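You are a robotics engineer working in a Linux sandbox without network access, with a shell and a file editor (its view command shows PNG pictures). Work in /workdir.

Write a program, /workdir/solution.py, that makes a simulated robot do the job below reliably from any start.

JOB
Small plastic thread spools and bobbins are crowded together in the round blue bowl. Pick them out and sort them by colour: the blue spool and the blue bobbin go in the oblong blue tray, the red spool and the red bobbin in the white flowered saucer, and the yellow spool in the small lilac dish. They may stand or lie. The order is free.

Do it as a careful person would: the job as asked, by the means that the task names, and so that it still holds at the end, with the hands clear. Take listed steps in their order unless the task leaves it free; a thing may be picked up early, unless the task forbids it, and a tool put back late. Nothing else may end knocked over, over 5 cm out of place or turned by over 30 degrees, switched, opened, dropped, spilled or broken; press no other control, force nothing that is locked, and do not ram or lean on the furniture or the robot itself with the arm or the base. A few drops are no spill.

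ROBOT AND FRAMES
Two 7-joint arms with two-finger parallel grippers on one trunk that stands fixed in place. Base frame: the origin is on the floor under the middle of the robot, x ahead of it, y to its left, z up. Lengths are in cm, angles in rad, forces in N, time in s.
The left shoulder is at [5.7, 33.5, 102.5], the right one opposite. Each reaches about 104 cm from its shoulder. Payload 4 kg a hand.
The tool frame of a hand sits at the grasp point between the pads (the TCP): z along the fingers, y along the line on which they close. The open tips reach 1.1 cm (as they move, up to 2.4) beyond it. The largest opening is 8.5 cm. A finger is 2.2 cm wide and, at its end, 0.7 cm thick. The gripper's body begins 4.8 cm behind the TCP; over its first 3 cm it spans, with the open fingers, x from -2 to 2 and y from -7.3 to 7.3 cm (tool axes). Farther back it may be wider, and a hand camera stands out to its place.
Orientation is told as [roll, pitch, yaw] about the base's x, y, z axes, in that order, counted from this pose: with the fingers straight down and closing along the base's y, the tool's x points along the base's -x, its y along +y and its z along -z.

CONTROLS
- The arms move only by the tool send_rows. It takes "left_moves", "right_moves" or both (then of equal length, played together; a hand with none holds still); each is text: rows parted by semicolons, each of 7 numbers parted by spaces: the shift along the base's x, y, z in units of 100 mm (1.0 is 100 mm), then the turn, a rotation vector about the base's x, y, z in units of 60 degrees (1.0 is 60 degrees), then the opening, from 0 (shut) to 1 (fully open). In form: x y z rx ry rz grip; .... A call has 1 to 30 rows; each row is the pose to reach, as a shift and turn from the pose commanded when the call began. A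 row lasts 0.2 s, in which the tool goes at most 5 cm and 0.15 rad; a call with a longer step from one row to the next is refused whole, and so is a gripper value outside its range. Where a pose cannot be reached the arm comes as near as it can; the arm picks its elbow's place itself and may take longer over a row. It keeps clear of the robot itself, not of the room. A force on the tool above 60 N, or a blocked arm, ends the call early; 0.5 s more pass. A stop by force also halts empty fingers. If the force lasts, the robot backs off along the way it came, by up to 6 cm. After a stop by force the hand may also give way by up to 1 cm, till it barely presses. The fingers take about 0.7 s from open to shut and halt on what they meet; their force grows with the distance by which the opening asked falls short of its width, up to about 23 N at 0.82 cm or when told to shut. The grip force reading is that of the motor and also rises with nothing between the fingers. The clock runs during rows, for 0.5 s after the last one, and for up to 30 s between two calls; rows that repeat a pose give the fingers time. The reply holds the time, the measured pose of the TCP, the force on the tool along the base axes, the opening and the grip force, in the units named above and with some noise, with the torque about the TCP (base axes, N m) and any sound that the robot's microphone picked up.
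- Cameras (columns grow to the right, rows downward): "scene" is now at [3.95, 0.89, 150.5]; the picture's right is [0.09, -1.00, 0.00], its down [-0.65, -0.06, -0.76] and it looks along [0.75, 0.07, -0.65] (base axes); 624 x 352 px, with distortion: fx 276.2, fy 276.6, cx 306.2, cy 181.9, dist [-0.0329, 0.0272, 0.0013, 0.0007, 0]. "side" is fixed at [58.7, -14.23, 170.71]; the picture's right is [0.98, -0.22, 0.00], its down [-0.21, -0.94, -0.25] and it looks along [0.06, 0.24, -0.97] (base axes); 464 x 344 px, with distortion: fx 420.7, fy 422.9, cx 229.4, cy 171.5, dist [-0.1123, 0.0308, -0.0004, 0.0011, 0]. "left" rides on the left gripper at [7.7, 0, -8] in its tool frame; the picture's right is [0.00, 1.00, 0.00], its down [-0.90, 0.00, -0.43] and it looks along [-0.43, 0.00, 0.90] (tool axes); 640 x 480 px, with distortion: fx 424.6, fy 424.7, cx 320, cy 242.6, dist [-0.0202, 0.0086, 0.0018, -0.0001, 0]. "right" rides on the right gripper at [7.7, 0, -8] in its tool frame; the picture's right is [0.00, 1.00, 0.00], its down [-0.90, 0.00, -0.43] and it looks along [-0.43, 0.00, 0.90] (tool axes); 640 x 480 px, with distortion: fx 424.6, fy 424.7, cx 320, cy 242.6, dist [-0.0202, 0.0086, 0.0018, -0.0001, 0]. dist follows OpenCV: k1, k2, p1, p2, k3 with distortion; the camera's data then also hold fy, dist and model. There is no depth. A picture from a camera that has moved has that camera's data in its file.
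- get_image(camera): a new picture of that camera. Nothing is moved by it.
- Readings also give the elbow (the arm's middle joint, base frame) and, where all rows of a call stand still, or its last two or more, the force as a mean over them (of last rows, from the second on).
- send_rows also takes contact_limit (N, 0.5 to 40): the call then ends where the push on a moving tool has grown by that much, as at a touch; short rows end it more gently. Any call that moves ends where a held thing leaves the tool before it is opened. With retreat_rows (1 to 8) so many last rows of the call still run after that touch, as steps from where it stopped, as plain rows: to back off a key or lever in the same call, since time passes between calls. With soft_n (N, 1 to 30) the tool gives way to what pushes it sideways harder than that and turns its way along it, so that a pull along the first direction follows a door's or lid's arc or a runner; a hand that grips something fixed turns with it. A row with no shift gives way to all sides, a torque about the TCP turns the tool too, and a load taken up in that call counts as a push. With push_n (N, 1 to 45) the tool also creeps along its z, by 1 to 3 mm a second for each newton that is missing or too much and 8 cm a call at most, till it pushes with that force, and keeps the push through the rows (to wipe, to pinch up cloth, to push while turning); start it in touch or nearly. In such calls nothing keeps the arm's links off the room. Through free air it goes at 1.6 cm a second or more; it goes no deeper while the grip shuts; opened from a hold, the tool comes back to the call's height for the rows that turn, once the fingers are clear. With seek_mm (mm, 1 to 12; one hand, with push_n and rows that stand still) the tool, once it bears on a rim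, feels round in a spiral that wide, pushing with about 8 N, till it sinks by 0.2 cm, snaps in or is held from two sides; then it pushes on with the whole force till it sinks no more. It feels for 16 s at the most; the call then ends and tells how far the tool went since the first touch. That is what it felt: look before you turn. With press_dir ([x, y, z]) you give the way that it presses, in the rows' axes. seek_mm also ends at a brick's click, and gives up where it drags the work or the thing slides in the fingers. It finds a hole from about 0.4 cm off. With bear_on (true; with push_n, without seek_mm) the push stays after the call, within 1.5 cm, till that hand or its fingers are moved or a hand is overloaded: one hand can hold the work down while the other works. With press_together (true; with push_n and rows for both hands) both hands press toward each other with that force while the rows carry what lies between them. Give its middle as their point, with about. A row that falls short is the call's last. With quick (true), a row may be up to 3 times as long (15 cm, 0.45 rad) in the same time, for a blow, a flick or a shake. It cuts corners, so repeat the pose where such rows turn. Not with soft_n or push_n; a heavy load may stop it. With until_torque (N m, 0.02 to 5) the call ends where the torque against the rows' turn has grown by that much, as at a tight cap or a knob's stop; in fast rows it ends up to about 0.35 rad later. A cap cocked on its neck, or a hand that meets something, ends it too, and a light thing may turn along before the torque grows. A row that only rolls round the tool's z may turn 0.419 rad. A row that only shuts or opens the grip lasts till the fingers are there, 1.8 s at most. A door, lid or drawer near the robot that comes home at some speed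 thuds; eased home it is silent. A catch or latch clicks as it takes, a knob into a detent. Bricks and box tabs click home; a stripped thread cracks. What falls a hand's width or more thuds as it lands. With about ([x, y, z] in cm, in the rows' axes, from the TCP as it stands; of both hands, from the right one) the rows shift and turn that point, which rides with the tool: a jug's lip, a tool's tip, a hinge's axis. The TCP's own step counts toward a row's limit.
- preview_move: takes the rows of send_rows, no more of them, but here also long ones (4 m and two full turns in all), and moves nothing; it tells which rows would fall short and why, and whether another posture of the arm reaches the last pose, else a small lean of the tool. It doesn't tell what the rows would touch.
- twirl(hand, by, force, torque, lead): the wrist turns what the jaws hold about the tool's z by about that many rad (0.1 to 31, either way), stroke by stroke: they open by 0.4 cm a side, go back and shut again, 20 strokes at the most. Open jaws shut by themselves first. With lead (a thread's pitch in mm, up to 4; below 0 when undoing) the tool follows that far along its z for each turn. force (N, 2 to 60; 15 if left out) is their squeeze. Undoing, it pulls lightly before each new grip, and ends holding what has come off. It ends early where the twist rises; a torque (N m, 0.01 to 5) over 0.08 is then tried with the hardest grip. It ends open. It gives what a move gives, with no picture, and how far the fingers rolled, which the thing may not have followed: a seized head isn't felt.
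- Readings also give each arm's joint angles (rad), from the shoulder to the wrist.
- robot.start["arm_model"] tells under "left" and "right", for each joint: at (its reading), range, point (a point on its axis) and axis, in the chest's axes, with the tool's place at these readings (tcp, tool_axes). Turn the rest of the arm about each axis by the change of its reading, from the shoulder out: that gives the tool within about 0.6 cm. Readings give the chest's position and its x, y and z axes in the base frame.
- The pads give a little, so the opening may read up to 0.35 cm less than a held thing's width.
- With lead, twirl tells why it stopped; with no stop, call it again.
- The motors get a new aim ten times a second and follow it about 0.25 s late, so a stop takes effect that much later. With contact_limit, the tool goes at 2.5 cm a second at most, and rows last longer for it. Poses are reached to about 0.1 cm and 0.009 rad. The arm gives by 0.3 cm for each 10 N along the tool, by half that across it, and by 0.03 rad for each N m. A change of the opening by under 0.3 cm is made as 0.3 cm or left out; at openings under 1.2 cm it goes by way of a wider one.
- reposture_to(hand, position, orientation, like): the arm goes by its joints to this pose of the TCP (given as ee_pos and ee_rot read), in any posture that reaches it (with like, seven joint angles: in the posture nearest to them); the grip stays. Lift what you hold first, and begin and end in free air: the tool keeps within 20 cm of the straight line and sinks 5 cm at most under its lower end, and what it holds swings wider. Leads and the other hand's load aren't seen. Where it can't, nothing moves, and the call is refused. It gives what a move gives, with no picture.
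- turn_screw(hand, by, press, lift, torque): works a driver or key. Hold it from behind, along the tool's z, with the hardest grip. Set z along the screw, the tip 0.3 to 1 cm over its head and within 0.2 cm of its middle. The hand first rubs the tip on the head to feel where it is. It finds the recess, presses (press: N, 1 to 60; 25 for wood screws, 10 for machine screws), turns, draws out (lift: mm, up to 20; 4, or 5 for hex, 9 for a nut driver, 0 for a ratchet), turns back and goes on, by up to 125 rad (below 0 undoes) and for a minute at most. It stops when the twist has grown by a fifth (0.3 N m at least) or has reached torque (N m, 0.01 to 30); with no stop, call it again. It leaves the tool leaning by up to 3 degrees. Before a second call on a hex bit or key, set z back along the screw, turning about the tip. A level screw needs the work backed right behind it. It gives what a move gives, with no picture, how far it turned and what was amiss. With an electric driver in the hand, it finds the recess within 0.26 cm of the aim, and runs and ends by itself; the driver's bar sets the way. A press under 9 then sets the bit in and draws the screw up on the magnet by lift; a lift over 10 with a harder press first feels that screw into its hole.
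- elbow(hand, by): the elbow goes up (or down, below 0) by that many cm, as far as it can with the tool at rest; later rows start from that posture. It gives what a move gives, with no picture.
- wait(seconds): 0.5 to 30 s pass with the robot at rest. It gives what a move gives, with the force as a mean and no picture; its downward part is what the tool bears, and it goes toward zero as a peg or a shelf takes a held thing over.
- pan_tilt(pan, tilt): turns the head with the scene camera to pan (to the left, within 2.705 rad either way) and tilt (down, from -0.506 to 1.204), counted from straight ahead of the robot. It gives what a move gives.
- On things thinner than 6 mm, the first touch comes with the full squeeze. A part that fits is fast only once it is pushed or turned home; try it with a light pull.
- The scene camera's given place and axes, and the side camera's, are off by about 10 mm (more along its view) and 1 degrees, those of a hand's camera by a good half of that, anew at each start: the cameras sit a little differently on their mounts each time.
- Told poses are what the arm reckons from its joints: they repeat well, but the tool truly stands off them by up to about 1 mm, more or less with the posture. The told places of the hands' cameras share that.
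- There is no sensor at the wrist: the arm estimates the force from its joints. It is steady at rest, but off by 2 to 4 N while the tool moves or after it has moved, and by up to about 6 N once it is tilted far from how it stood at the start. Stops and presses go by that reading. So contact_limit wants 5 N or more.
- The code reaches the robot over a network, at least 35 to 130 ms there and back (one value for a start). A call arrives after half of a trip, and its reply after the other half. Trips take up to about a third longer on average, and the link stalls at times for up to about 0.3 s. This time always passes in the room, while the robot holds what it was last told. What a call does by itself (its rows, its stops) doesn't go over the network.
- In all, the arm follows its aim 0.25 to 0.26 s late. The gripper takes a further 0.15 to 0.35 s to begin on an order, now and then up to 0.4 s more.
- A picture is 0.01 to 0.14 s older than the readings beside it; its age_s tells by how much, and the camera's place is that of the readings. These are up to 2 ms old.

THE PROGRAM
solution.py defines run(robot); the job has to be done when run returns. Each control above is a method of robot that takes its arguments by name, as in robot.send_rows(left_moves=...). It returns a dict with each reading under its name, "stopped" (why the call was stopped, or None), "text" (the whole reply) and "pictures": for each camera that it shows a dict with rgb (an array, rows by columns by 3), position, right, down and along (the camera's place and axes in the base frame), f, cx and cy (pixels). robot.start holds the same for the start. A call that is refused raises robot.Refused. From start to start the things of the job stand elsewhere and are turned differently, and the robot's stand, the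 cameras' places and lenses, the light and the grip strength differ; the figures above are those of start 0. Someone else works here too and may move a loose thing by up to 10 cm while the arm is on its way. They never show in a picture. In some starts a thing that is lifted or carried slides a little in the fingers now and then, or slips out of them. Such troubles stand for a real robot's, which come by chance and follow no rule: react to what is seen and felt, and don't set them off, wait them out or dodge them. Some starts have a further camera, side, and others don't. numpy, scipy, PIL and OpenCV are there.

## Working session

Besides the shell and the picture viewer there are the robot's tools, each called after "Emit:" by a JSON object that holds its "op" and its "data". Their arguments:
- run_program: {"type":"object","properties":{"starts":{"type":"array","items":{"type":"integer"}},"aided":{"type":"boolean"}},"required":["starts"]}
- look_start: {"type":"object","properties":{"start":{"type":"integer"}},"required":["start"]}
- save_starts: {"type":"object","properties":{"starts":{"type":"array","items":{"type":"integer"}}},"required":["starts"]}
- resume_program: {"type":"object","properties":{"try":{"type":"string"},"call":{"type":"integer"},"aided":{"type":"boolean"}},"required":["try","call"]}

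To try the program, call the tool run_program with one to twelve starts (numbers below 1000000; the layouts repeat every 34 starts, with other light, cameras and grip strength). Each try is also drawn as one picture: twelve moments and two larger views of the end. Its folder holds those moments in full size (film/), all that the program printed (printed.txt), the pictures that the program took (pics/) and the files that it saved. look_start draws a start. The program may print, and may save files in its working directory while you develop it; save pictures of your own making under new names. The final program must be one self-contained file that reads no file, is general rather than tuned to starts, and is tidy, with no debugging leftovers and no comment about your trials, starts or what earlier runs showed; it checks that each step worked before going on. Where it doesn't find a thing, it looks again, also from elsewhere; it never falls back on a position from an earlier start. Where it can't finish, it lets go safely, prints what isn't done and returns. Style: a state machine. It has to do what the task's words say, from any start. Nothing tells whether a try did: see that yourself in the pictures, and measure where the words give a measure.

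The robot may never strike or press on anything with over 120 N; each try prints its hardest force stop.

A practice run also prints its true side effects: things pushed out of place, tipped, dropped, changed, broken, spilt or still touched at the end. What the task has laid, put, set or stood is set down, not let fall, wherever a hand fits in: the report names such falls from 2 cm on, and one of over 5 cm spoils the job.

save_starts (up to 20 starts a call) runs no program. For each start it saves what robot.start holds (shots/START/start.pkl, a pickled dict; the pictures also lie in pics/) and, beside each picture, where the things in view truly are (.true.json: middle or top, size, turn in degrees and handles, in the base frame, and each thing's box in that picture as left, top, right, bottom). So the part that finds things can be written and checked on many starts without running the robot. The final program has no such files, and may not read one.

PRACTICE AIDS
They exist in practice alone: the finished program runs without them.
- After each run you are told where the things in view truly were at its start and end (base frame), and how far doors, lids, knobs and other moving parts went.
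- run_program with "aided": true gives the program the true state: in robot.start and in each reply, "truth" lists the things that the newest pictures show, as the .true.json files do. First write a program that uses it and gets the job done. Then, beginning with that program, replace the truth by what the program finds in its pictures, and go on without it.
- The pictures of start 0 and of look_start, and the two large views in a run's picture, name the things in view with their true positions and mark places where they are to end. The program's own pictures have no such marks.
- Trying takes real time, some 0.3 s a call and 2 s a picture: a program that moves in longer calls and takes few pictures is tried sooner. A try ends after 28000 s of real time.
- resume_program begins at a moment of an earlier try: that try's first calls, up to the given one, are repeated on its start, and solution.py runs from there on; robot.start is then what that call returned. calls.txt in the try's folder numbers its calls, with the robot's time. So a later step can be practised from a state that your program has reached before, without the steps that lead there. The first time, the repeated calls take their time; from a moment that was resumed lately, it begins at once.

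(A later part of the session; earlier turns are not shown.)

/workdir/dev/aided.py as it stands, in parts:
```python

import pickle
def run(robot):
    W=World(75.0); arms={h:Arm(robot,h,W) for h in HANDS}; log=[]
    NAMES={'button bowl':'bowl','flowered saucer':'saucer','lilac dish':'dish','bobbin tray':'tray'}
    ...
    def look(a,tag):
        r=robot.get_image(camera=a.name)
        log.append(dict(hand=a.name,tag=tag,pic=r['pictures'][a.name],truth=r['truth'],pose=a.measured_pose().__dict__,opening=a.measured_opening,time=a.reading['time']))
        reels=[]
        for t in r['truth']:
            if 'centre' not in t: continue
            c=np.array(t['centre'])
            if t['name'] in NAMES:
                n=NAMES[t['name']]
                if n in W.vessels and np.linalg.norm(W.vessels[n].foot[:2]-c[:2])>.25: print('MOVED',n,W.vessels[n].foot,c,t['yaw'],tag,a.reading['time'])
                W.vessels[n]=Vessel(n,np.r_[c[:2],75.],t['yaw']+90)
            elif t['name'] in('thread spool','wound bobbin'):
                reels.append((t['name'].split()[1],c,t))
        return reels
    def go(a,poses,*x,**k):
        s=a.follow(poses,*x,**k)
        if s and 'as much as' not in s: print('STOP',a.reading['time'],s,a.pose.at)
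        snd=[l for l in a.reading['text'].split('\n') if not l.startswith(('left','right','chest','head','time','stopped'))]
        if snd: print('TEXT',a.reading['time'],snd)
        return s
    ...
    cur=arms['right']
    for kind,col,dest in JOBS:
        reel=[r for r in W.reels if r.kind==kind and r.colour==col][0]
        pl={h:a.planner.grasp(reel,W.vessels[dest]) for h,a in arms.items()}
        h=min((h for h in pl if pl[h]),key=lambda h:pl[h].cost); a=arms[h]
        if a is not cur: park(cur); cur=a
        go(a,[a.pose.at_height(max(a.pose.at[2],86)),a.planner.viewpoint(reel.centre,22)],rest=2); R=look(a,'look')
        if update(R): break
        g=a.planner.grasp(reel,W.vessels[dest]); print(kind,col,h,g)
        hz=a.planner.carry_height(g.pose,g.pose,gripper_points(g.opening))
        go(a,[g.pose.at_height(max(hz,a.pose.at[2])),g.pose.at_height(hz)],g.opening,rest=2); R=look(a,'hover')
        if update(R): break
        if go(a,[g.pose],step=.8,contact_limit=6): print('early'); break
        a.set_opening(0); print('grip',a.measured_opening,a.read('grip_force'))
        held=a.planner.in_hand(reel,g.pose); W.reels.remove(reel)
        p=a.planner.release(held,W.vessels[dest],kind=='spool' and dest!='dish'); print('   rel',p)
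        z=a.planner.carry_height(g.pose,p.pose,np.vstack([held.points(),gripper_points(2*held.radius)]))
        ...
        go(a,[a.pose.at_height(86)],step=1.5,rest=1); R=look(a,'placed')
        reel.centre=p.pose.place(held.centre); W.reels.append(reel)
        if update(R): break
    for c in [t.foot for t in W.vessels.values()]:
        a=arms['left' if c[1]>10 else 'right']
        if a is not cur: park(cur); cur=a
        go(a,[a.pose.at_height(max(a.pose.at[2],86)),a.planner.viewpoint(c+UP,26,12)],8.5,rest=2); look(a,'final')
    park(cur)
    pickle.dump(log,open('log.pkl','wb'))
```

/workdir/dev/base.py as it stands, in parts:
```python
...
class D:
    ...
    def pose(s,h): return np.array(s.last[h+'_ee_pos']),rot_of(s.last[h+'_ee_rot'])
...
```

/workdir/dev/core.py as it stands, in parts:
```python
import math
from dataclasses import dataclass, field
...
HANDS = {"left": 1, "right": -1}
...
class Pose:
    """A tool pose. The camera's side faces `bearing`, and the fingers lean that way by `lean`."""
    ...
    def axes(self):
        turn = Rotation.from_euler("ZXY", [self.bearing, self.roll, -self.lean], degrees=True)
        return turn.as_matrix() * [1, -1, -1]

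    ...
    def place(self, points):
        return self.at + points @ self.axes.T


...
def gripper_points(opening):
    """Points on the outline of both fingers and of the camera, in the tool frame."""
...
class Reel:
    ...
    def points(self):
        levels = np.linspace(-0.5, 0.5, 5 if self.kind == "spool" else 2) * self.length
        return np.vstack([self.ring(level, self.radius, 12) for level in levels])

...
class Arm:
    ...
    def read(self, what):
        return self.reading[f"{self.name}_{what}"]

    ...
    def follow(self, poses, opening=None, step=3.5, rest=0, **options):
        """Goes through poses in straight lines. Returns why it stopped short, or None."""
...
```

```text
   rel Grip(pose=Pose(at=array([67.93159956, 21.9011435 , 80.81701839]), bearing=-10.636786333294964, lean=15.000000000000002, roll=0), opening=3.9000000000000004, clearance=1.4508618128546908, cost=np.float64(-9.690861812854694))
   held off [array([-0.1,  0. ,  0. ])] 2.52
   held off [array([-0.1,  0. ,  0.1])] 2.52
   touch [-0.09 -0.04 -0.01]
spool yellow right Grip(pose=Pose(at=array([66.49447804,  4.8       , 79.96701839]), bearing=-2.1316282072803006e-14, lean=15, roll=0.0), opening=4.2, clearance=0.873212459828649, cost=-8.01174709284537)
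grip 2.69 29.4
   rel Grip(pose=Pose(at=array([76.91038457, -3.87927967, 80.01701839]), bearing=22.690179809873964, lean=15.000000000000002, roll=0), opening=3.4000000000000004, clearance=0.6403124237432849, cost=np.float64(-7.743436661176133))
   held off [array([0. , 0. , 0.1])] 2.69
   held off [array([0. , 0. , 0.1])] 2.69
   touch [-0.    0.01 -0.05]
bobbin red right Grip(pose=Pose(at=array([61.94162929,  5.18663349, 78.23648924]), bearing=109.99999999999999, lean=30, roll=-0.0), opening=2.6, clearance=0.4609772228646444, cost=-2.7153308753940837)
grip 1.87 29.4
   rel Grip(pose=Pose(at=array([64.73551808, 18.48956579, 78.43648924]), bearing=41.52089995411303, lean=29.999999999999996, roll=0), opening=2.7, clearance=0.20615528128088303, cost=np.float64(-2.622708094089713))
   held off [array([-0.1, -0.1,  0.1])] 1.87
   held off [array([-0.1, -0. , -0. ])] 1.87
   touch [0.03 0.07 0.04]
bobbin blue right Grip(pose=Pose(at=array([61.34096575,  3.10818154, 78.0989797 ]), bearing=30.000000000000014, lean=5, roll=-0.0), opening=2.6, clearance=0.40311288741492746, cost=-4.113304212034995)
grip 1.97 29.5
   rel Grip(pose=Pose(at=array([ 66.51066024, -14.67467258,  77.8989797 ]), bearing=2.2648294769674173, lean=5.0, roll=0), opening=2.7, clearance=0.47434164902525694, cost=np.float64(-5.46750047201586))
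   held off [array([0. , 0. , 0.1])] 1.97
   held off [array([ 0. , -0. ,  0.1])] 1.97
   touch [-0.07 -0.13  0.12]

start 10: the program ran to its end; ended at 177 s after 113 calls; force stops 0; side effects: none; picture: runs/006_start10/film.png
truly, at the start (base frame, cm): thread spool middle [69.4, -7.9, 78.1], turned -90.0 degrees; bobbin tray top [72.2, -24.6, 75.2], turned 55.0 degrees; thread spool middle [69.4, -2.5, 78.1], turned -90.0 degrees; pin saucer top [75.5, 20.9, 75.6], turned 113.0 degrees; thread spool middle [71.7, -5.2, 78.1], turned -90.0 degrees; lilac dish top [82.0, -10.2, 75.4], turned -90.0 degrees; wound bobbin middle [66.5, -6.8, 76.0], turned -90.0 degrees; wound bobbin middle [66.5, -3.6, 76.0], turned -90.0 degrees; flowered saucer middle [75.5, 20.9, 76.4], turned 113.0 degrees; bobbin tray middle [72.2, -24.6, 75.8], turned 55.0 degrees; button bowl middle [69.0, -5.2, 76.7], turned -90.0 degrees; thread spool middle [82.5, 4.8, 77.7], turned -90.0 degrees
truly, at the end (base frame, cm): thread spool middle [74.0, -25.9, 78.1], turned -151.0 degrees; bobbin tray top [72.2, -24.6, 75.2], turned 55.0 degrees; thread spool middle [76.6, 20.4, 78.4], turned -34.0 degrees; pin saucer top [75.5, 20.9, 75.6], turned 113.0 degrees; thread spool middle [81.9, -10.1, 78.1], turned -73.0 degrees; lilac dish top [82.0, -10.2, 75.4], turned -90.0 degrees; wound bobbin middle [69.8, -17.8, 75.9], turned -169.0 degrees; wound bobbin middle [74.6, 23.1, 76.2], turned -109.0 degrees; bobbin tray middle [72.2, -24.6, 75.8], turned 55.0 degrees; flowered saucer middle [75.5, 20.9, 76.4], turned 113.0 degrees; button bowl middle [69.0, -5.2, 76.7], turned -90.0 degrees
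f [array([-0.2,  0.1,  0.2])] 2.49
   touch [0.01 0.05 0.  ]
spool red left Grip(pose=Pose(at=array([69.32970735, -2.30687253, 80.56701839]), bearing=-70.00000000000003, lean=15, roll=0.0), opening=4.2, clearance=0.7253613572172131, cost=-5.736491789510216)
grip 2.49 33.0
   rel Grip(pose=Pose(at=array([76.41053049, 20.48787333, 80.81701839]), bearing=-10.485210531757984, lean=15.000000000000002, roll=0), opening=3.9000000000000004, clearance=1.4508618128546908, cost=np.float64(-9.690861812854692))
   held off [array([0., 0., 0.])] 2.49
   held off [array([-0. ,  0. ,  0.1])] 2.49
   touch [ 0.06 -0.06 -0.02]
spool yellow right Grip(pose=Pose(at=array([71.18957787, -5.2       , 79.80829741]), bearing=-1.4210854715202004e-14, lean=40, roll=0.0), opening=4.2, clearance=0.9300537618869138, cost=-7.89141521382366)
grip 2.67 32.7
   rel Grip(pose=Pose(at=array([ 81.51159809, -10.34830484,  79.85829741]), bearing=16.891084366815846, lean=40.0, roll=0), opening=3.4000000000000004, clearance=0.65, cost=np.float64(-7.8500000000000005))
   held off [array([0. , 0. , 0.1])] 2.67
   held off [array([0. , 0. , 0.1])] 2.67
   touch [ 0.04 -0.04 -0.11]
bobbin red left Grip(pose=Pose(at=array([66.38196046, -3.45932595, 78.0989797 ]), bearing=-50.00000000000003, lean=5, roll=0.0), opening=2.6, clearance=0.18027756377319948, cost=-1.5721307108206406)
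grip 2.04 32.5
   rel Grip(pose=Pose(at=array([74.53462711, 23.18825994, 78.2989797 ]), bearing=-68.70503953141097, lean=5.000000000000001, roll=0), opening=3.2, clearance=0.20615528128088303, cost=np.float64(-2.7619199706701507))
   held off [array([ 0. ,  0. , -0.1])] 2.04
   held off [array([-0. , -0. , -0.1])] 2.04
   touch [-0.03  0.06  0.09]
bobbin blue right Grip(pose=Pose(at=array([66.34096575, -6.89181846, 78.0989797 ]), bearing=29.999999999999996, lean=5, roll=-0.0), opening=2.6, clearance=0.40311288741492746, cost=-4.095825403908907)
grip 1.95 32.7
   rel Grip(pose=Pose(at=array([ 71.06992925, -23.80176486,  77.8989797 ]), bearing=-36.776844667200244, lean=5.0, roll=0), opening=2.7, clearance=0.5, cost=np.float64(-5.749325061847402))
   held off [array([-0.1,  0. ,  0.1])] 1.95
STOP 158.5 the arm fell short [ 69.59 -18.86  81.87]
   held off [array([0., 0., 0.])] 2.01
STOP 161.3 the arm fell short [ 69.49 -18.65  83.24]
NEW bobbin {'name': 'wound bobbin', 'centre': [69.8, -17.8, 75.9], 'size': [2.0, 2.0, 1.2], 'yaw': -169.0, 'tilt': 90, 'foot_top_z': [74.6, 77.3]}
STOP 162.1 the arm fell short [ 69.45 -18.56  84.67]

start 11: the program ran to its end; ended at 146 s after 87 calls; force stops 0; side effects: none; picture: runs/006_start11/film.png
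truly, at the start (base frame, cm): thread spool middle [64.4, -2.9, 78.1], turned -90.0 degrees; bobbin tray top [70.4, -26.9, 75.2], turned 21.0 degrees; thread spool middle [64.4, 2.5, 78.1], turned -90.0 degrees; pin saucer top [64.2, 18.5, 75.6], turned -94.0 degrees; thread spool middle [66.7, -0.2, 78.1], turned -90.0 degrees; lilac dish top [77.0, -5.2, 75.4], turned -90.0 degrees; wound bobbin middle [61.5, -1.8, 76.0], turned -90.0 degrees; wound bobbin middle [61.5, 1.4, 76.0], turned -90.0 degrees; flowered saucer middle [64.2, 18.5, 76.4], turned -94.0 degrees; bobbin tray middle [70.4, -26.9, 75.8], turned 21.0 degrees; button bowl middle [64.0, -0.2, 76.7], turned -90.0 degrees; lilac dish middle [77.0, -5.2, 76.1], turned -90.0 degrees; thread spool middle [77.5, 9.8, 77.7], turned -90.0 degrees
truly, at the end (base frame, cm): thread spool middle [71.2, -29.1, 78.1], turned -154.0 degrees; bobbin tray top [70.4, -26.9, 75.2], turned 21.0 degrees; thread spool middle [63.4, 17.7, 78.4], turned -37.0 degrees; pin saucer top [64.2, 18.5, 75.6], turned -94.0 degrees; thread spool middle [77.0, -5.2, 78.1], turned -68.0 degrees; lilac dish top [77.0, -5.2, 75.4], turned -90.0 degrees; wound bobbin middle [61.5, -1.8, 76.0], turned -90.0 degrees; wound bobbin middle [64.5, 1.8, 76.0], turned -89.0 degrees; flowered saucer middle [64.2, 18.5, 76.4], turned -94.0 degrees; bobbin tray middle [70.4, -26.9, 75.8], turned 21.0 degrees; thread spool middle [77.5, 9.8, 77.7], turned -90.0 degrees; button bowl middle [64.0, -0.2, 76.7], turned -90.0 degrees; lint roller middle [85.0, 37.0, 77.6], turned -87.0 degrees
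.7, 5.5], 'yaw': -90.0, 'tilt': 0, 'foot_top_z': [75.4, 80.9]}
NEW bobbin {'name': 'wound bobbin', 'centre': [61.5, -1.8, 76.0], 'size': [2.0, 2.0, 1.2], 'yaw': -90.0, 'tilt': 0, 'foot_top_z': [75.4, 76.6]}
NEW bobbin {'name': 'wound bobbin', 'centre': [61.5, 1.4, 76.0], 'size': [2.0, 2.0, 1.2], 'yaw': -90.0, 'tilt': 0, 'foot_top_z': [75.4, 76.6]}
NEW spool {'name': 'thread spool', 'centre': [77.5, 9.8, 77.7], 'size': [2.7, 2.7, 5.5], 'yaw': -90.0, 'tilt': 0, 'foot_top_z': [75.0, 80.5]}
spool blue right Grip(pose=Pose(at=array([64.32970735, -3.09312747, 80.56701839]), bearing=70.0, lean=15, roll=-0.0), opening=4.2, clearance=0.7253613572172148, cost=-5.724769511483335)
grip 2.52 19.8
   rel Grip(pose=Pose(at=array([ 71.05502107, -29.15433516,  80.41701839]), bearing=3.8339189206785513, lean=14.999999999999998, roll=0), opening=3.9000000000000004, clearance=0.5, cost=np.float64(-6.699999999999998))
   held off [array([ 0. ,  0. , -0.7])] 2.48
   held off [array([-0.3, -0.1, -0.6])] 2.48
   touch [-0.04 -0.02  0.77]
spool red left Grip(pose=Pose(at=array([64.32970735,  2.69312747, 80.56701839]), bearing=-70.00000000000003, lean=15, roll=0.0), opening=4.2, clearance=0.7253613572172131, cost=-5.7267500214456115)
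grip 2.52 20.2
   rel Grip(pose=Pose(at=array([63.09622918, 17.76739183, 80.81701839]), bearing=-15.424595856391175, lean=15.000000000000002, roll=0), opening=3.9000000000000004, clearance=1.4508618128546908, cost=np.float64(-9.690861812854692))
   held off [array([ 0. , -0.1,  0. ])] 2.52
   held off [array([ 0.1, -0. ,  0. ])] 2.52
   touch [0.   0.03 0.02]
spool yellow right Grip(pose=Pose(at=array([66.49447804, -0.2       , 79.96701839]), bearing=-2.4868995751603507e-14, lean=15, roll=0.0), opening=4.2, clearance=0.873212459828649, cost=-8.032969820469525)
grip 2.67 20.1
   rel Grip(pose=Pose(at=array([76.80907041, -5.27606029, 80.01701839]), bearing=21.720768048378677, lean=15.000000000000002, roll=0), opening=3.4000000000000004, clearance=0.6403124237432849, cost=np.float64(-7.743436661176133))
   held off [array([0. , 0. , 0.1])] 2.67
   held off [array([ 0. , -0.1,  0.1])] 2.67
   touch [ 0.04  0.01 -0.17]
bobbin red right Grip(pose=Pose(at=array([61.94162929,  0.18663349, 78.23648924]), bearing=110.00000000000003, lean=30, roll=-0.0), opening=2.6, clearance=0.4609772228646444, cost=-2.6937921893242693)
NEW bobbin {'name': 'wound bobbin', 'centre': [64.5, 1.8, 76.0], 'size': [2.0, 2.0, 1.2], 'yaw': -89.0, 'tilt': 0, 'foot_top_z': [75.4, 76.6]}

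start 12: the program ran to its end; ended at 151 s after 87 calls; force stops 0; side effects: none; picture: runs/006_start12/film.png
truly, at the start (base frame, cm): thread spool middle [74.4, -2.9, 78.1], turned -90.0 degrees; bobbin tray top [76.0, -14.7, 75.2], turned 172.0 degrees; thread spool middle [74.4, 2.5, 78.1], turned -90.0 degrees; pin saucer top [80.1, 27.8, 75.6], turned -9.0 degrees; thread spool middle [76.7, -0.2, 78.1], turned -90.0 degrees; lilac dish top [87.0, -5.2, 75.4], turned -90.0 degrees; wound bobbin middle [71.5, -1.8, 76.0], turned -90.0 degrees; wound bobbin middle [71.5, 1.4, 76.0], turned -90.0 degrees; bobbin tray middle [76.0, -14.7, 75.8], turned 172.0 degrees; button bowl middle [74.0, -0.2, 76.7], turned -90.0 degrees; flowered saucer middle [80.1, 27.8, 76.4], turned -9.0 degrees
truly, at the end (base frame, cm): thread spool middle [76.4, -12.3, 78.1], turned -142.0 degrees; bobbin tray top [76.0, -14.7, 75.2], turned 172.0 degrees; thread spool middle [79.5, 28.8, 78.4], turned -24.0 degrees; pin saucer top [80.1, 27.8, 75.6], turned -9.0 degrees; thread spool middle [87.0, -5.1, 78.1], turned -71.0 degrees; lilac dish top [87.0, -5.2, 75.4], turned -90.0 degrees; wound bobbin middle [71.5, -1.8, 76.0], turned -90.0 degrees; wound bobbin middle [74.4, 0.6, 76.0], turned -95.0 degrees; flowered saucer middle [80.1, 27.8, 76.4], turned -9.0 degrees; bobbin tray middle [76.0, -14.7, 75.8], turned 172.0 degrees
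', 'centre': [76.7, -0.2, 78.1], 'size': [2.7, 2.7, 5.5], 'yaw': -90.0, 'tilt': 0, 'foot_top_z': [75.4, 80.9]}
NEW bobbin {'name': 'wound bobbin', 'centre': [71.5, -1.8, 76.0], 'size': [2.0, 2.0, 1.2], 'yaw': -90.0, 'tilt': 0, 'foot_top_z': [75.4, 76.6]}
NEW bobbin {'name': 'wound bobbin', 'centre': [71.5, 1.4, 76.0], 'size': [2.0, 2.0, 1.2], 'yaw': -90.0, 'tilt': 0, 'foot_top_z': [75.4, 76.6]}
NEW spool {'name': 'thread spool', 'centre': [87.5, 9.8, 77.7], 'size': [2.7, 2.7, 5.5], 'yaw': -90.0, 'tilt': 0, 'foot_top_z': [75.0, 80.5]}
spool blue right Grip(pose=Pose(at=array([74.32970735, -3.09312747, 80.56701839]), bearing=70.0, lean=15, roll=-0.0), opening=4.2, clearance=0.7253613572172148, cost=-5.7034706223012215)
grip 2.52 28.5
   rel Grip(pose=Pose(at=array([ 76.13721302, -12.38258571,  80.41701839]), bearing=16.749539099251518, lean=14.999999999999998, roll=0), opening=3.9000000000000004, clearance=0.5, cost=np.float64(-6.699999999999999))
   held off [array([0. , 0.1, 0.1])] 2.52
   held off [array([-0.,  0.,  0.])] 2.52
   touch [0.01 0.   0.11]
spool red left Grip(pose=Pose(at=array([74.32970735,  2.69312747, 80.56701839]), bearing=-70.00000000000003, lean=15, roll=0.0), opening=4.2, clearance=0.7253613572172131, cost=-5.705309266913865)
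grip 2.52 28.7
   rel Grip(pose=Pose(at=array([79.18956599, 28.78411205, 80.81701839]), bearing=-3.708059772768621, lean=15.000000000000002, roll=0), opening=3.9000000000000004, clearance=1.4508618128546908, cost=np.float64(-9.690861812854694))
   held off [array([0. , 0. , 0.1])] 2.52
   held off [array([0., 0., 0.])] 2.52
   touch [ 0.01 -0.   -0.01]
spool yellow right Grip(pose=Pose(at=array([76.18957787, -0.2       , 79.80829741]), bearing=-1.4210854715202004e-14, lean=40, roll=0.0), opening=4.2, clearance=0.9300537618869138, cost=-7.878854032246129)
grip 2.67 29.1
   rel Grip(pose=Pose(at=array([86.51811263, -5.36827153, 79.85829741]), bearing=19.24882646740909, lean=40.0, roll=0), opening=3.4000000000000004, clearance=0.65, cost=np.float64(-7.8500000000000005))
   held off [array([0. , 0.1, 0. ])] 2.67
   held off [array([0. , 0. , 0.1])] 2.67
   touch [ 0.08  0.06 -0.09]
bobbin red left Grip(pose=Pose(at=array([71.25445575,  1.69262824, 78.16642418]), bearing=-50.00000000000003, lean=10, roll=0.0), opening=2.6, clearance=0.1118033988749895, cost=-0.4865316431875643)
NEW bobbin {'name': 'wound bobbin', 'centre': [74.4, 0.6, 76.0], 'size': [2.0, 2.0, 1.2], 'yaw': -95.0, 'tilt': 0, 'foot_top_z': [75.4, 76.6]}
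```

```bash
cd /workdir; head -c 900 runs/006_start6/calls.txt; echo ...; grep -n "15[0-9]\.[0-9]" runs/006_start6/calls.txt | cut -c1-200 | head; cat > /tmp/fm.py <<'E'
import cv2,sys,glob,numpy as np
ims=[cv2.imread(f) for f in sys.argv[1:]]
ims=[cv2.resize(i,(640,int(i.shape[0]*640/i.shape[1]))) for i in ims]
cv2.imwrite('/tmp/m.png',np.hstack(ims))
E
ls runs/006_start6/film
```

```text
1 5.4 s send_rows
2 6.6 s send_rows
3 12.0 s send_rows
4 13.1 s send_rows
5 14.9 s send_rows
6 15.0 s get_image
7 17.2 s send_rows
8 17.3 s get_image
9 19.7 s send_rows
10 19.8 s get_image
11 24.4 s send_rows
12 24.5 s get_image
13 27.5 s send_rows
14 27.6 s get_image
15 31.0 s send_rows
16 32.8 s send_rows
17 32.8 s get_image
18 35.0 s send_rows
19 35.1 s get_image
20 38.3 s send_rows
21 38.4 s get_image
22 43.0 s send_rows
23 43.1 s get_image
24 46.5 s send_rows
25 46.6 s get_image
26 49.8 s send_rows
27 49.9 s get_image
28 53.0 s send_rows
29 53.1 s get_image
30 54.7 s send_rows
31 56.3 s send_rows
32 57.9 s send_rows
33 58.0 s get_image
34 61.4 s send_rows
35 61.4 s get_image
36 62.8 s send_rows
37 65.1 s send_rows
38 66.8 s send_rows
39 68.4 s send_rows
40 68.5 s get_image
41 71.9 s send_rows
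42 75.1 s send_rows
43 75.2 s get_image
44 78.2 s send_rows
45 78.3 s get_image
46 80.0 s s...
94:94 150.8 s send_rows
95:95 150.9 s get_image
96:96 154.1 s send_rows
97:97 154.2 s get_image
98:98 156.5 s send_rows
99:99 157.5 s send_rows
100:100 157.6 s get_image
101:101 158.4 s send_rows
00_0s.png
01_12s.png
02_31s.png
03_47s.png
04_61s.png
05_78s.png
06_90s.png
07_108s.png
08_121s.png
09_137s.png
10_164s.png
11_173s.png
```

View /workdir/runs/006_start6/film.png

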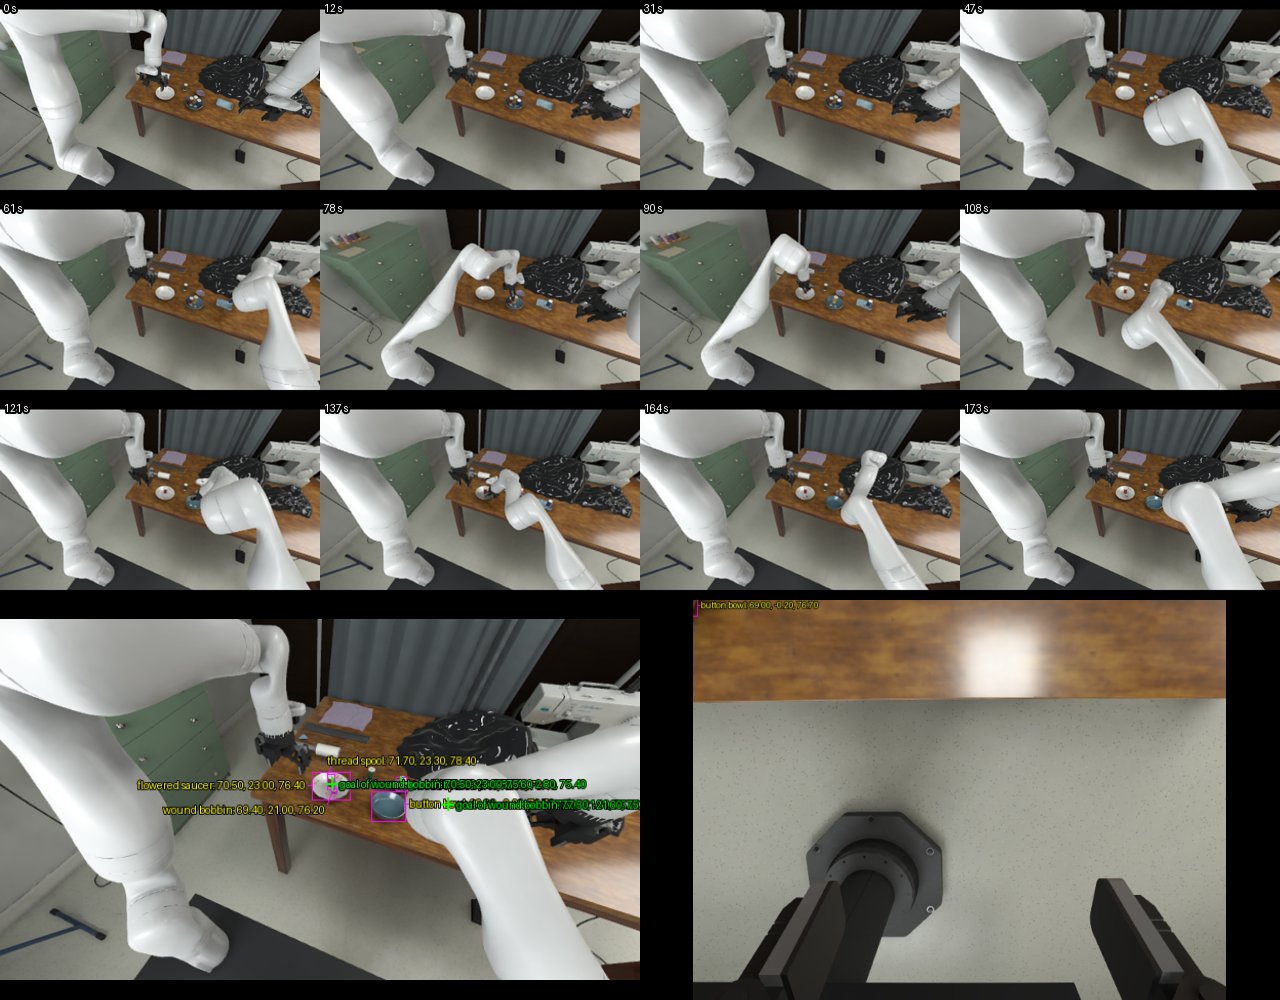

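```bash
cd /workdir; python3 - <<'E'
s=open('dev/aided.py').read()
s=s.replace("        s=a.follow(poses,*x,**k)\n","        s=a.follow(poses,*x,**k)\n        JL.append((a.name,a.reading['time'],a.pose.at.round(1).tolist(),round(a.pose.bearing),round(a.pose.lean),a.read('joint angles'),a.read('elbow'),s and a.reading['text'][:300]))\n")
s=s.replace("import pickle\n","import pickle\nJL=[]\n").replace("    pickle.dump(log,open('log.pkl','wb'))","    open('joints.txt','w').write('\\n'.join(map(str,JL)))\n    print('.\\n'*800)")
open('/tmp/a2.py','w').write(s)
E
cat dev/core.py /tmp/a2.py > solution.py; sed -i "s/    print('.\\\\n'\*800)//" solution.py; sed -i 's/^\( *\)print(/\1(/; s/; print(/; (/g; s/: print(/: (/g' solution.py; tail -5 solution.py
```

```text
        if a is not cur: park(cur); cur=a
        go(a,[a.pose.at_height(max(a.pose.at[2],86)),a.planner.viewpoint(c+UP,26,12)],8.5,rest=2); look(a,'final')
    park(cur)
    open('joints.txt','w').write('\n'.join(map(str,JL)))
```

Emit:
{"op": "run_program", "data": {"starts": [7], "aided": true}}

```text
start 7: the program ran to its end; ended at 179 s after 113 calls; force stops 0; side effects: none; picture: runs/007_start7/film.png
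truly, at the start (base frame, cm): thread spool middle [74.4, -7.9, 78.1], turned -90.0 degrees; bobbin tray top [76.9, -27.8, 75.2], turned 45.0 degrees; thread spool middle [74.4, -2.5, 78.1], turned -90.0 degrees; pin saucer top [77.6, 18.0, 75.6], turned -28.0 degrees; thread spool middle [76.7, -5.2, 78.1], turned -90.0 degrees; lilac dish top [86.8, -15.7, 75.4], turned -78.0 degrees; wound bobbin middle [71.5, -6.8, 76.0], turned -90.0 degrees; wound bobbin middle [71.5, -3.6, 76.0], turned -90.0 degrees; bobbin tray middle [76.9, -27.8, 75.8], turned 45.0 degrees; button bowl middle [74.0, -5.2, 76.7], turned -90.0 degrees; flowered saucer middle [77.6, 18.0, 76.4], turned -28.0 degrees
truly, at the end (base frame, cm): thread spool middle [78.7, -29.6, 78.1], turned -156.0 degrees; bobbin tray top [76.9, -27.8, 75.2], turned 45.0 degrees; thread spool middle [76.4, 17.7, 78.4], turned -42.0 degrees; pin saucer top [77.6, 18.0, 75.6], turned -28.0 degrees; thread spool middle [86.8, -15.7, 78.1], turned -77.0 degrees; lilac dish top [86.8, -15.7, 75.4], turned -78.0 degrees; wound bobbin middle [74.1, -18.3, 75.6], turned -110.0 degrees; wound bobbin middle [79.9, 18.7, 76.2], turned -21.0 degrees; bobbin tray middle [76.9, -27.8, 75.8], turned 45.0 degrees; flowered saucer middle [77.6, 18.0, 76.4], turned -28.0 degrees; button bowl middle [74.0, -5.2, 76.7], turned -90.0 degrees
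```

```bash
cd /workdir; grep right $(ls -d runs/* | tail -1)/joints.txt | cut -c10-230 | tr -d ' ' | grep -v "xx" | awk 'NR<8 || NR%2==0 || NR>24' | cut -c1-150
```

```text
13.1,[50.0,-30.0,102.0],0,10,[-0.195,0.241,-0.337,1.7,0.113,1.038,-0.176],[15.5,-35.49,143.41],None)
32.5,[62.0,-24.0,104.0],15,32,[-0.218,0.316,-0.442,1.693,0.145,0.607,0.002],[18.4,-36.31,142.59],None)
34.7,[62.0,-6.0,104.0],15,32,[0.328,0.426,-0.274,1.511,0.41,0.714,-0.529],[22.49,-28.0,140.89],None)
37.8,[73.5,-8.7,92.5],83,26,[-0.049,1.115,-0.829,0.686,0.342,1.299,1.066],[43.49,-35.59,121.39],None)
42.5,[71.2,-3.1,92.5],-37,26,[0.648,1.0,0.129,0.726,0.326,1.281,-1.309],[34.61,-12.1,125.21],None)
45.8,[65.3,-8.8,87.2],23,54,[0.967,0.871,0.878,2.07,0.635,-0.752,-0.984],[25.1,-6.69,129.2],None)
49.4,[71.1,-9.1,89.6],20,26,[0.775,0.866,0.833,1.361,2.218,-0.812,-2.52],[29.6,-10.9,129.41],None)
52.7,[74.3,-8.1,83.2],70,15,[0.449,1.14,0.627,0.756,2.313,-1.283,-1.885],[40.89,-16.92,119.71],None)
57.6,[74.3,-8.1,84.5],70,15,[0.44,1.126,0.609,0.733,2.339,-1.304,-1.906],[40.8,-17.4,120.3],None)
62.3,[78.4,-29.5,81.6],3,15,[0.377,1.127,0.874,1.007,2.224,-1.066,-2.684],[41.79,-19.59,120.1],None)
67.8,[78.4,-29.6,86.0],3,15,[0.377,1.082,0.911,0.962,2.248,-1.15,-2.716],[40.99,-20.01,121.78],None)
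89.6,[76.1,17.7,80.8],-13,25,[0.461,0.96,0.489,1.309,-0.733,0.588,0.517],[37.3,18.2,126.29],'time:89.6\nleft_ee_pos:[76.08,17.71,80.76]\nleft_ee_rot:[
101.6,[76.2,-5.2,83.7],0,40,[0.991,1.134,1.026,1.372,1.965,-0.504,-2.871],[27.71,-1.4,119.71],None)
106.8,[76.2,-5.2,83.7],0,40,[0.993,1.138,1.035,1.372,1.957,-0.511,-2.868],[27.7,-1.31,119.6],None)
110.7,[86.3,-15.8,81.1],12,40,[0.541,1.159,0.77,1.152,1.78,-0.55,-2.274],[39.59,-13.58,118.91],None)
116.5,[86.3,-15.7,86.0],12,40,[0.564,1.101,0.841,1.131,1.864,-0.635,-2.374],[38.29,-13.49,121.1],None)
120.1,[50.0,-30.0,102.0],0,10,[1.028,0.464,1.4,1.738,2.581,-1.189,-2.646],[16.92,-16.9,139.79],None)
139.1,[79.5,18.5,78.4],19,10,[0.389,1.264,0.648,0.6,-0.557,1.223,-0.379],[43.49,18.29,114.89],'time:139.1\nleft_ee_pos:[79.49,18.53,78.41]\nleft_ee_ro
149.2,[68.3,-8.1,87.5],22,26,[0.871,0.888,0.925,1.485,2.054,-0.798,-2.367],[27.9,-8.3,128.61],None)
151.6,[71.3,-6.9,81.5],30,5,[0.648,1.201,0.927,0.789,2.244,-1.351,-2.649],[37.88,-9.78,117.21],None)
153.6,[71.3,-6.9,78.1],30,5,[0.653,1.243,0.918,0.817,2.222,-1.295,-2.63],[38.32,-9.3,115.5],None)
157.0,[71.3,-6.9,81.9],30,5,[0.641,1.192,0.906,0.78,2.269,-1.353,-2.66],[37.99,-10.2,117.6],None)
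159.4,[73.8,-18.1,81.8],-9,5,[0.607,1.381,1.552,0.843,1.717,-1.593,-3.058],[40.71,-10.28,109.8],'time:159.4\nleft_ee_pos:[49.99,30.05,102.0]\nleft_ee_
162.0,[73.8,-18.0,83.6],-9,5,[0.607,1.382,1.627,0.829,1.663,-1.649,-3.056],[40.71,-10.39,109.81],'time:162.0\nleft_ee_pos:[50.0,30.05,102.0]\nleft_ee_
163.0,[73.7,-17.8,84.8],-9,5,[0.604,1.363,1.628,0.813,1.674,-1.665,-3.067],[40.69,-10.59,110.49],'time:163.0\nleft_ee_pos:[49.99,30.04,102.0]\nleft_ee
171.3,[70.3,-28.3,90.4],5,38,[0.834,1.318,1.737,1.799,1.274,-1.361,-2.021],[34.41,-3.58,112.4],None)
173.8,[67.9,-7.7,90.4],23,38,[1.119,1.333,1.733,1.714,1.271,-1.347,-2.089],[25.09,3.41,111.69],None)
176.0,[80.3,-17.1,90.4],12,38,[0.796,1.363,1.691,1.344,1.281,-1.272,-2.314],[35.8,-4.39,110.59],None)
178.9,[50.0,-30.0,102.0],0,10,[0.967,0.981,1.988,1.74,2.087,-1.714,-2.173],[27.2,-4.78,125.41],None)
```

```bash
cd /workdir; cat > dev/see1.py <<'E'


# ------------------------------------------------------------------ pictures

class View:
    """One picture of a hand camera, freed of distortion, with the means to measure in it."""

    def __init__(self, picture, lens, tool, opening, held=None):
        self.lens = lens
        self.matrix = np.array([[picture["f"], 0, picture["cx"]],
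                                [0, picture.get("fy", picture["f"]), picture["cy"]], [0, 0, 1]])
        self.raw = cv2.undistort(picture["rgb"], self.matrix, np.array(picture.get("dist", np.zeros(5))))
        self.told_axes = np.array([picture["right"], picture["down"], picture["along"]]).T
        self.told_at = np.array(picture["position"])
        self.tool = tool
        self.remount(lens.mount)
        self.free = np.ones(self.raw.shape[:2], np.uint8)
        fingers = gripper_points(opening)[:-4]
        for part in (fingers[fingers[:, 1] > 0], fingers[fingers[:, 1] <= 0]):
            self.block(tool.place(part), 10 if lens.calibrated else 35)
        if held is not None:
            self.block(tool.place(held.points()), 14)
        self.free[[0, 1, -2, -1]] = self.free[:, [0, 1, -2, -1]] = 0

    def remount(self, mount):
        """Applies a turn and a shift of the camera on its mount."""
        self.axes = self.told_axes @ Rotation.from_rotvec(mount[:3]).as_matrix()
        self.at = self.told_at + self.told_axes @ mount[3:6]

    def block(self, points, margin):
        hull = cv2.convexHull(np.clip(self.pixels(points), -2000, 2000).astype(np.int32))
        cv2.fillConvexPoly(self.free, hull, 0)
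        cv2.polylines(self.free, [hull], True, 0, 2 * margin)

    def pixels(self, points):
        rays = (points - self.at) @ self.axes @ self.matrix.T
        return rays[..., :2] / np.maximum(rays[..., 2:], 0.5)

    def on_level(self, pixels, height):
        rays = np.c_[pixels, np.ones(len(pixels))] @ np.linalg.inv(self.matrix).T @ self.axes.T
        return self.at + rays * ((height - self.at[2]) / rays[:, 2:])

    def from_above(self, image, chart):
        """An image as it would look from straight above if everything lay on the chart's level."""
        to_rays = np.column_stack([chart.cell * np.eye(3)[:, :2], chart.corner - self.at])
        return cv2.warpPerspective(image, self.matrix @ self.axes.T @ to_rays, (chart.size, chart.size),
                                   flags=cv2.INTER_LINEAR | cv2.WARP_INVERSE_MAP)


@dataclass
class Lens:
    """What has been learnt about one hand camera."""
    mount: np.ndarray = field(default_factory=lambda: np.zeros(6))
    calibrated: bool = False


class Chart:
    """A square grid on a level plane; columns run along x and rows along y."""

    def __init__(self, middle, width, cell):
        self.cell, self.size = cell, int(width / cell)
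        self.corner = middle - np.array([width / 2, width / 2, 0])

    def point(self, column, row):
        return self.corner + np.array([column, row, 0]) * self.cell


# ------------------------------------------------------------------ calibration on the table's grain

def wood_mask(view):
    red, green, blue = cv2.split(cv2.GaussianBlur(view.raw, (0, 0), 1.5).astype(np.float32))
    wood = (red > 1.25 * blue + 4) & (red > 0.95 * green) & (red > 45) & (view.free > 0)
    return cv2.erode(wood.astype(np.uint8), np.ones((7, 7), np.uint8))


def grain(view, chart):
    """The fine pattern of the bare table top from above, and where it is valid."""
    mask = wood_mask(view).astype(np.float32)
    shade = view.from_above(np.log(view.raw.mean(2, dtype=np.float32) + 10) * mask, chart)
    weight = view.from_above(mask, chart)
    fine, coarse = (cv2.GaussianBlur(shade, (0, 0), s) / (cv2.GaussianBlur(weight, (0, 0), s) + 1e-4)
                    for s in (1.0, 4.0))
    return (fine - coarse) * (weight > 0.99), weight > 0.99


def table_height(first, second):
    """The level on which the grain of two views coincides, or None."""
    lowest_camera = min(first.at[2], second.at[2])
    best, height = 0.25, None
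    for level in np.arange(lowest_camera - 65, lowest_camera - 15, 0.4):
        middle = sum(v.on_level(v.matrix[None, :2, 2], level)[0] for v in (first, second)) / 2
        chart = Chart(middle, 45, 0.2)
        (a, valid_a), (b, valid_b) = grain(first, chart), grain(second, chart)
        both = valid_a & valid_b
        if both.sum() > 2000:
            match = cv2.matchTemplate(a * both, (b * both)[2:-2, 2:-2], cv2.TM_CCORR_NORMED).max()
            if match > best:
                best, height = match, level
    return height


def grain_matches(first, second, chart, reach, half=20):
    """Pairs of chart points at which two charts of the grain show the same patch."""
    pairs = []
    span = half + reach
    for row in range(span, chart.size - span, 24):
        for column in range(span, chart.size - span, 24):
            patch = np.s_[row - half:row + half + 1, column - half:column + half + 1]
            if min(first[1][patch].mean(), second[1][patch].mean()) < 0.85:
                continue
            window = second[0][row - span:row + span + 1, column - span:column + span + 1]
            score = cv2.matchTemplate(window, first[0][patch], cv2.TM_CCOEFF_NORMED)
            r, c = np.unravel_index(score.argmax(), score.shape)
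            if score[r, c] < 0.65 or min(r, c) == 0 or max(r, c) == 2 * reach:
                continue
            s = score[r - 1:r + 2, c - 1:c + 2]
            twist = (s[2, 2] + s[0, 0] - s[2, 0] - s[0, 2]) / 4
            curve = np.array([[s[1, 2] + s[1, 0] - 2 * s[1, 1], twist], [twist, s[2, 1] + s[0, 1] - 2 * s[1, 1]]])
            if np.linalg.eigvalsh(curve)[1] < -0.006:
                fine = np.linalg.solve(curve, [s[1, 0] - s[1, 2], s[0, 1] - s[2, 1]]) / 2
                pairs.append((chart.point(column, row),
                              chart.point(column + c - reach + fine[0], row + r - reach + fine[1])))
    return np.array(pairs)


def calibrate(views, middle):
    """Finds the camera's mount and the table's height from the grain seen in several views.

    Returns both, or None if the views do not agree well enough.
    """
    guess = np.r_[np.zeros(6), middle[2]]
    for reach in (24, 5):
        chart = Chart(np.r_[middle[:2], guess[6]], 56, 0.1)
        for view in views:
            view.remount(guess)
        grains = [grain(view, chart) for view in views]
        links = []
        for i, j in itertools.combinations(range(len(views)), 2):
            pairs = grain_matches(grains[i], grains[j], chart, reach)
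            if len(pairs) >= 3:
                links.append((views[i], views[i].pixels(pairs[:, 0]), views[j], views[j].pixels(pairs[:, 1])))
        if len(links) < len(views):
            return None

        def misfit(x):
            for view in views:
                view.remount(x)
            gaps = [(a.on_level(in_a, x[6]) - b.on_level(in_b, x[6]))[:, :2].ravel() * min(1, 4 / len(in_a) ** 0.5)
                    for a, in_a, b, in_b in links]
            return np.concatenate([*gaps, 3 * x[:3], 0.05 * x[3:6]])

        guess = least_squares(misfit, guess, loss="soft_l1", f_scale=0.05, x_scale=[0.01] * 3 + [0.5] * 4).x
    return (guess[:6], guess[6]) if np.median(np.abs(misfit(guess))) < 0.08 else None
E
sed -i 's/^import math$/import itertools\nimport math/' dev/core.py
cat > dev/data.py <<'E'
import pickle,os,sys,glob,time
src=''.join(open('/workdir/dev/'+f).read() for f in os.environ.get('PARTS','core.py see1.py').split())
exec(compile(src,'parts','exec'))
NAMES={'button bowl':'bowl','flowered saucer':'saucer','lilac dish':'dish','bobbin tray':'tray'}
def mkview(e,lens,held=None):
    return View(e['pic'],lens,Pose(**e['pose']),e['opening'],held)
def load(run,verbose=False):
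    L=pickle.load(open(run+'/log.pkl','rb')); cf=run+'/cal.pkl'
    if os.path.exists(cf) and not verbose: C=pickle.load(open(cf,'rb'))
    else:
        C={}
        for h in HANDS:
            lens=Lens(); t=time.time()
            vs=[mkview(e,lens) for e in L if e['hand']==h and e['tag'] in('survey','cal')]
            z=table_height(vs[0],vs[1]); t1=time.time()-t
            mid=vs[2].on_level(vs[2].matrix[None,:2,2],z)[0]
            r=calibrate(vs,mid); C[h]=r
            if verbose: print(run,h,round(z,1),r and (np.degrees(r[0][:3]).round(2),r[0][3:].round(2),round(r[1],2)),round(t1,1),round(time.time()-t-t1,1))
        pickle.dump(C,open('/tmp/'+os.path.basename(run)+'.cal','wb'))
    return L,C
def load2(run):
    f='/tmp/'+os.path.basename(run)+'.cal'
    if not os.path.exists(f): load(run,True)
    return pickle.load(open(run+'/log.pkl','rb')),pickle.load(open(f,'rb'))
E
cat > /tmp/t.py <<'E'
exec(open('/workdir/dev/data.py').read())
for s in range(1,13): load(f'runs/006_start{s}',True)
E
python3 /tmp/t.py
```

```text
runs/006_start1 left 75.0 (array([-0.46,  0.49, -0.02]), array([ 0.17, -0.18, -0.  ]), np.float64(74.98)) 3.4 0.4
runs/006_start1 right 75.8 (array([ 0.19, -0.38,  0.56]), array([-0.06, -0.05,  1.05]), np.float64(74.8)) 3.1 0.4
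runs/006_start2 left 75.0 (array([-0.02,  0.4 ,  0.14]), array([ 0.68,  0.16, -0.01]), np.float64(74.84)) 3.0 0.4
runs/006_start2 right 75.0 (array([ 0.28, -0.61, -0.18]), array([ 0.07, -0.15,  0.18]), np.float64(74.97)) 2.9 0.4
runs/006_start3 left 75.0 (array([-0.34,  0.32,  0.26]), array([ 0.68, -0.34, -0.08]), np.float64(74.99)) 3.0 0.4
runs/006_start3 right 75.8 (array([-0.4 , -0.05,  0.07]), array([-0.23, -0.43,  0.49]), np.float64(75.0)) 2.7 0.4
runs/006_start4 left 74.2 (array([ 0.66, -0.26, -0.49]), array([-0.41, -0.04, -0.74]), np.float64(75.12)) 2.3 0.5
runs/006_start4 right 74.2 (array([ 0.39, -0.53,  0.22]), array([-0.09,  0.56, -0.38]), np.float64(74.81)) 2.3 0.4
runs/006_start5 left 75.0 (array([0.43, 0.17, 0.05]), array([-0.56,  0.02,  0.1 ]), np.float64(74.95)) 2.9 0.4
runs/006_start5 right 75.0 (array([-0.13, -0.14, -0.35]), array([ 0.37,  0.29, -0.02]), np.float64(74.93)) 2.8 0.4
runs/006_start6 left 75.0 (array([-0.27, -0.24,  0.16]), array([ 0.65,  0.15, -0.18]), np.float64(75.08)) 3.0 0.4
runs/006_start6 right 74.2 (array([-0.45, -0.27,  0.5 ]), array([-0.16, -0.38, -0.32]), np.float64(74.92)) 3.1 0.5
runs/006_start7 left 73.8 (array([0.3 , 0.15, 0.77]), array([ 0.21,  0.34, -0.7 ]), np.float64(74.95)) 3.1 0.4
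runs/006_start7 right 74.2 (array([-0.08, -0.21,  0.72]), array([ 0.39, -0.34, -0.23]), np.float64(74.88)) 3.2 0.5
runs/006_start8 left 75.0 (array([0.07, 0.92, 0.85]), array([-0.22, -0.31,  0.39]), np.float64(74.93)) 3.1 0.4
runs/006_start8 right 76.6 (array([ 0.08,  0.12, -0.38]), array([0.98, 0.1 , 1.02]), np.float64(75.52)) 3.2 0.4
runs/006_start9 left 75.8 (array([ 0.11, -0.14,  0.72]), array([0.81, 0.35, 0.51]), np.float64(74.87)) 2.6 0.5
runs/006_start9 right 75.0 (array([ 0.34, -0.05,  0.1 ]), array([-0.25,  1.06, -0.2 ]), np.float64(75.02)) 2.5 0.4
runs/006_start10 left 75.8 (array([ 0.21, -0.56, -0.67]), array([0.46, 0.17, 0.42]), np.float64(74.93)) 2.4 0.4
runs/006_start10 right 75.5 (array([0.05, 0.16, 0.26]), array([-0.05,  0.08,  0.51]), np.float64(74.95)) 2.4 0.5
runs/006_start11 left 75.0 (array([-0.59, -0.09, -0.33]), array([-0.17, -0.32, -0.04]), np.float64(74.97)) 2.6 0.5
runs/006_start11 right 75.4 (array([-0.06, -0.66,  0.04]), array([-0.27,  0.77,  0.42]), np.float64(74.94)) 2.6 0.5
runs/006_start12 left 75.4 (array([-0.35,  0.04,  0.37]), array([ 0.06, -0.44,  0.16]), np.float64(74.91)) 2.6 0.5
runs/006_start12 right 75.4 (array([-0.21,  0.14, -0.03]), array([-0.05,  0.27,  0.42]), np.float64(74.98)) 2.7 0.5
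```

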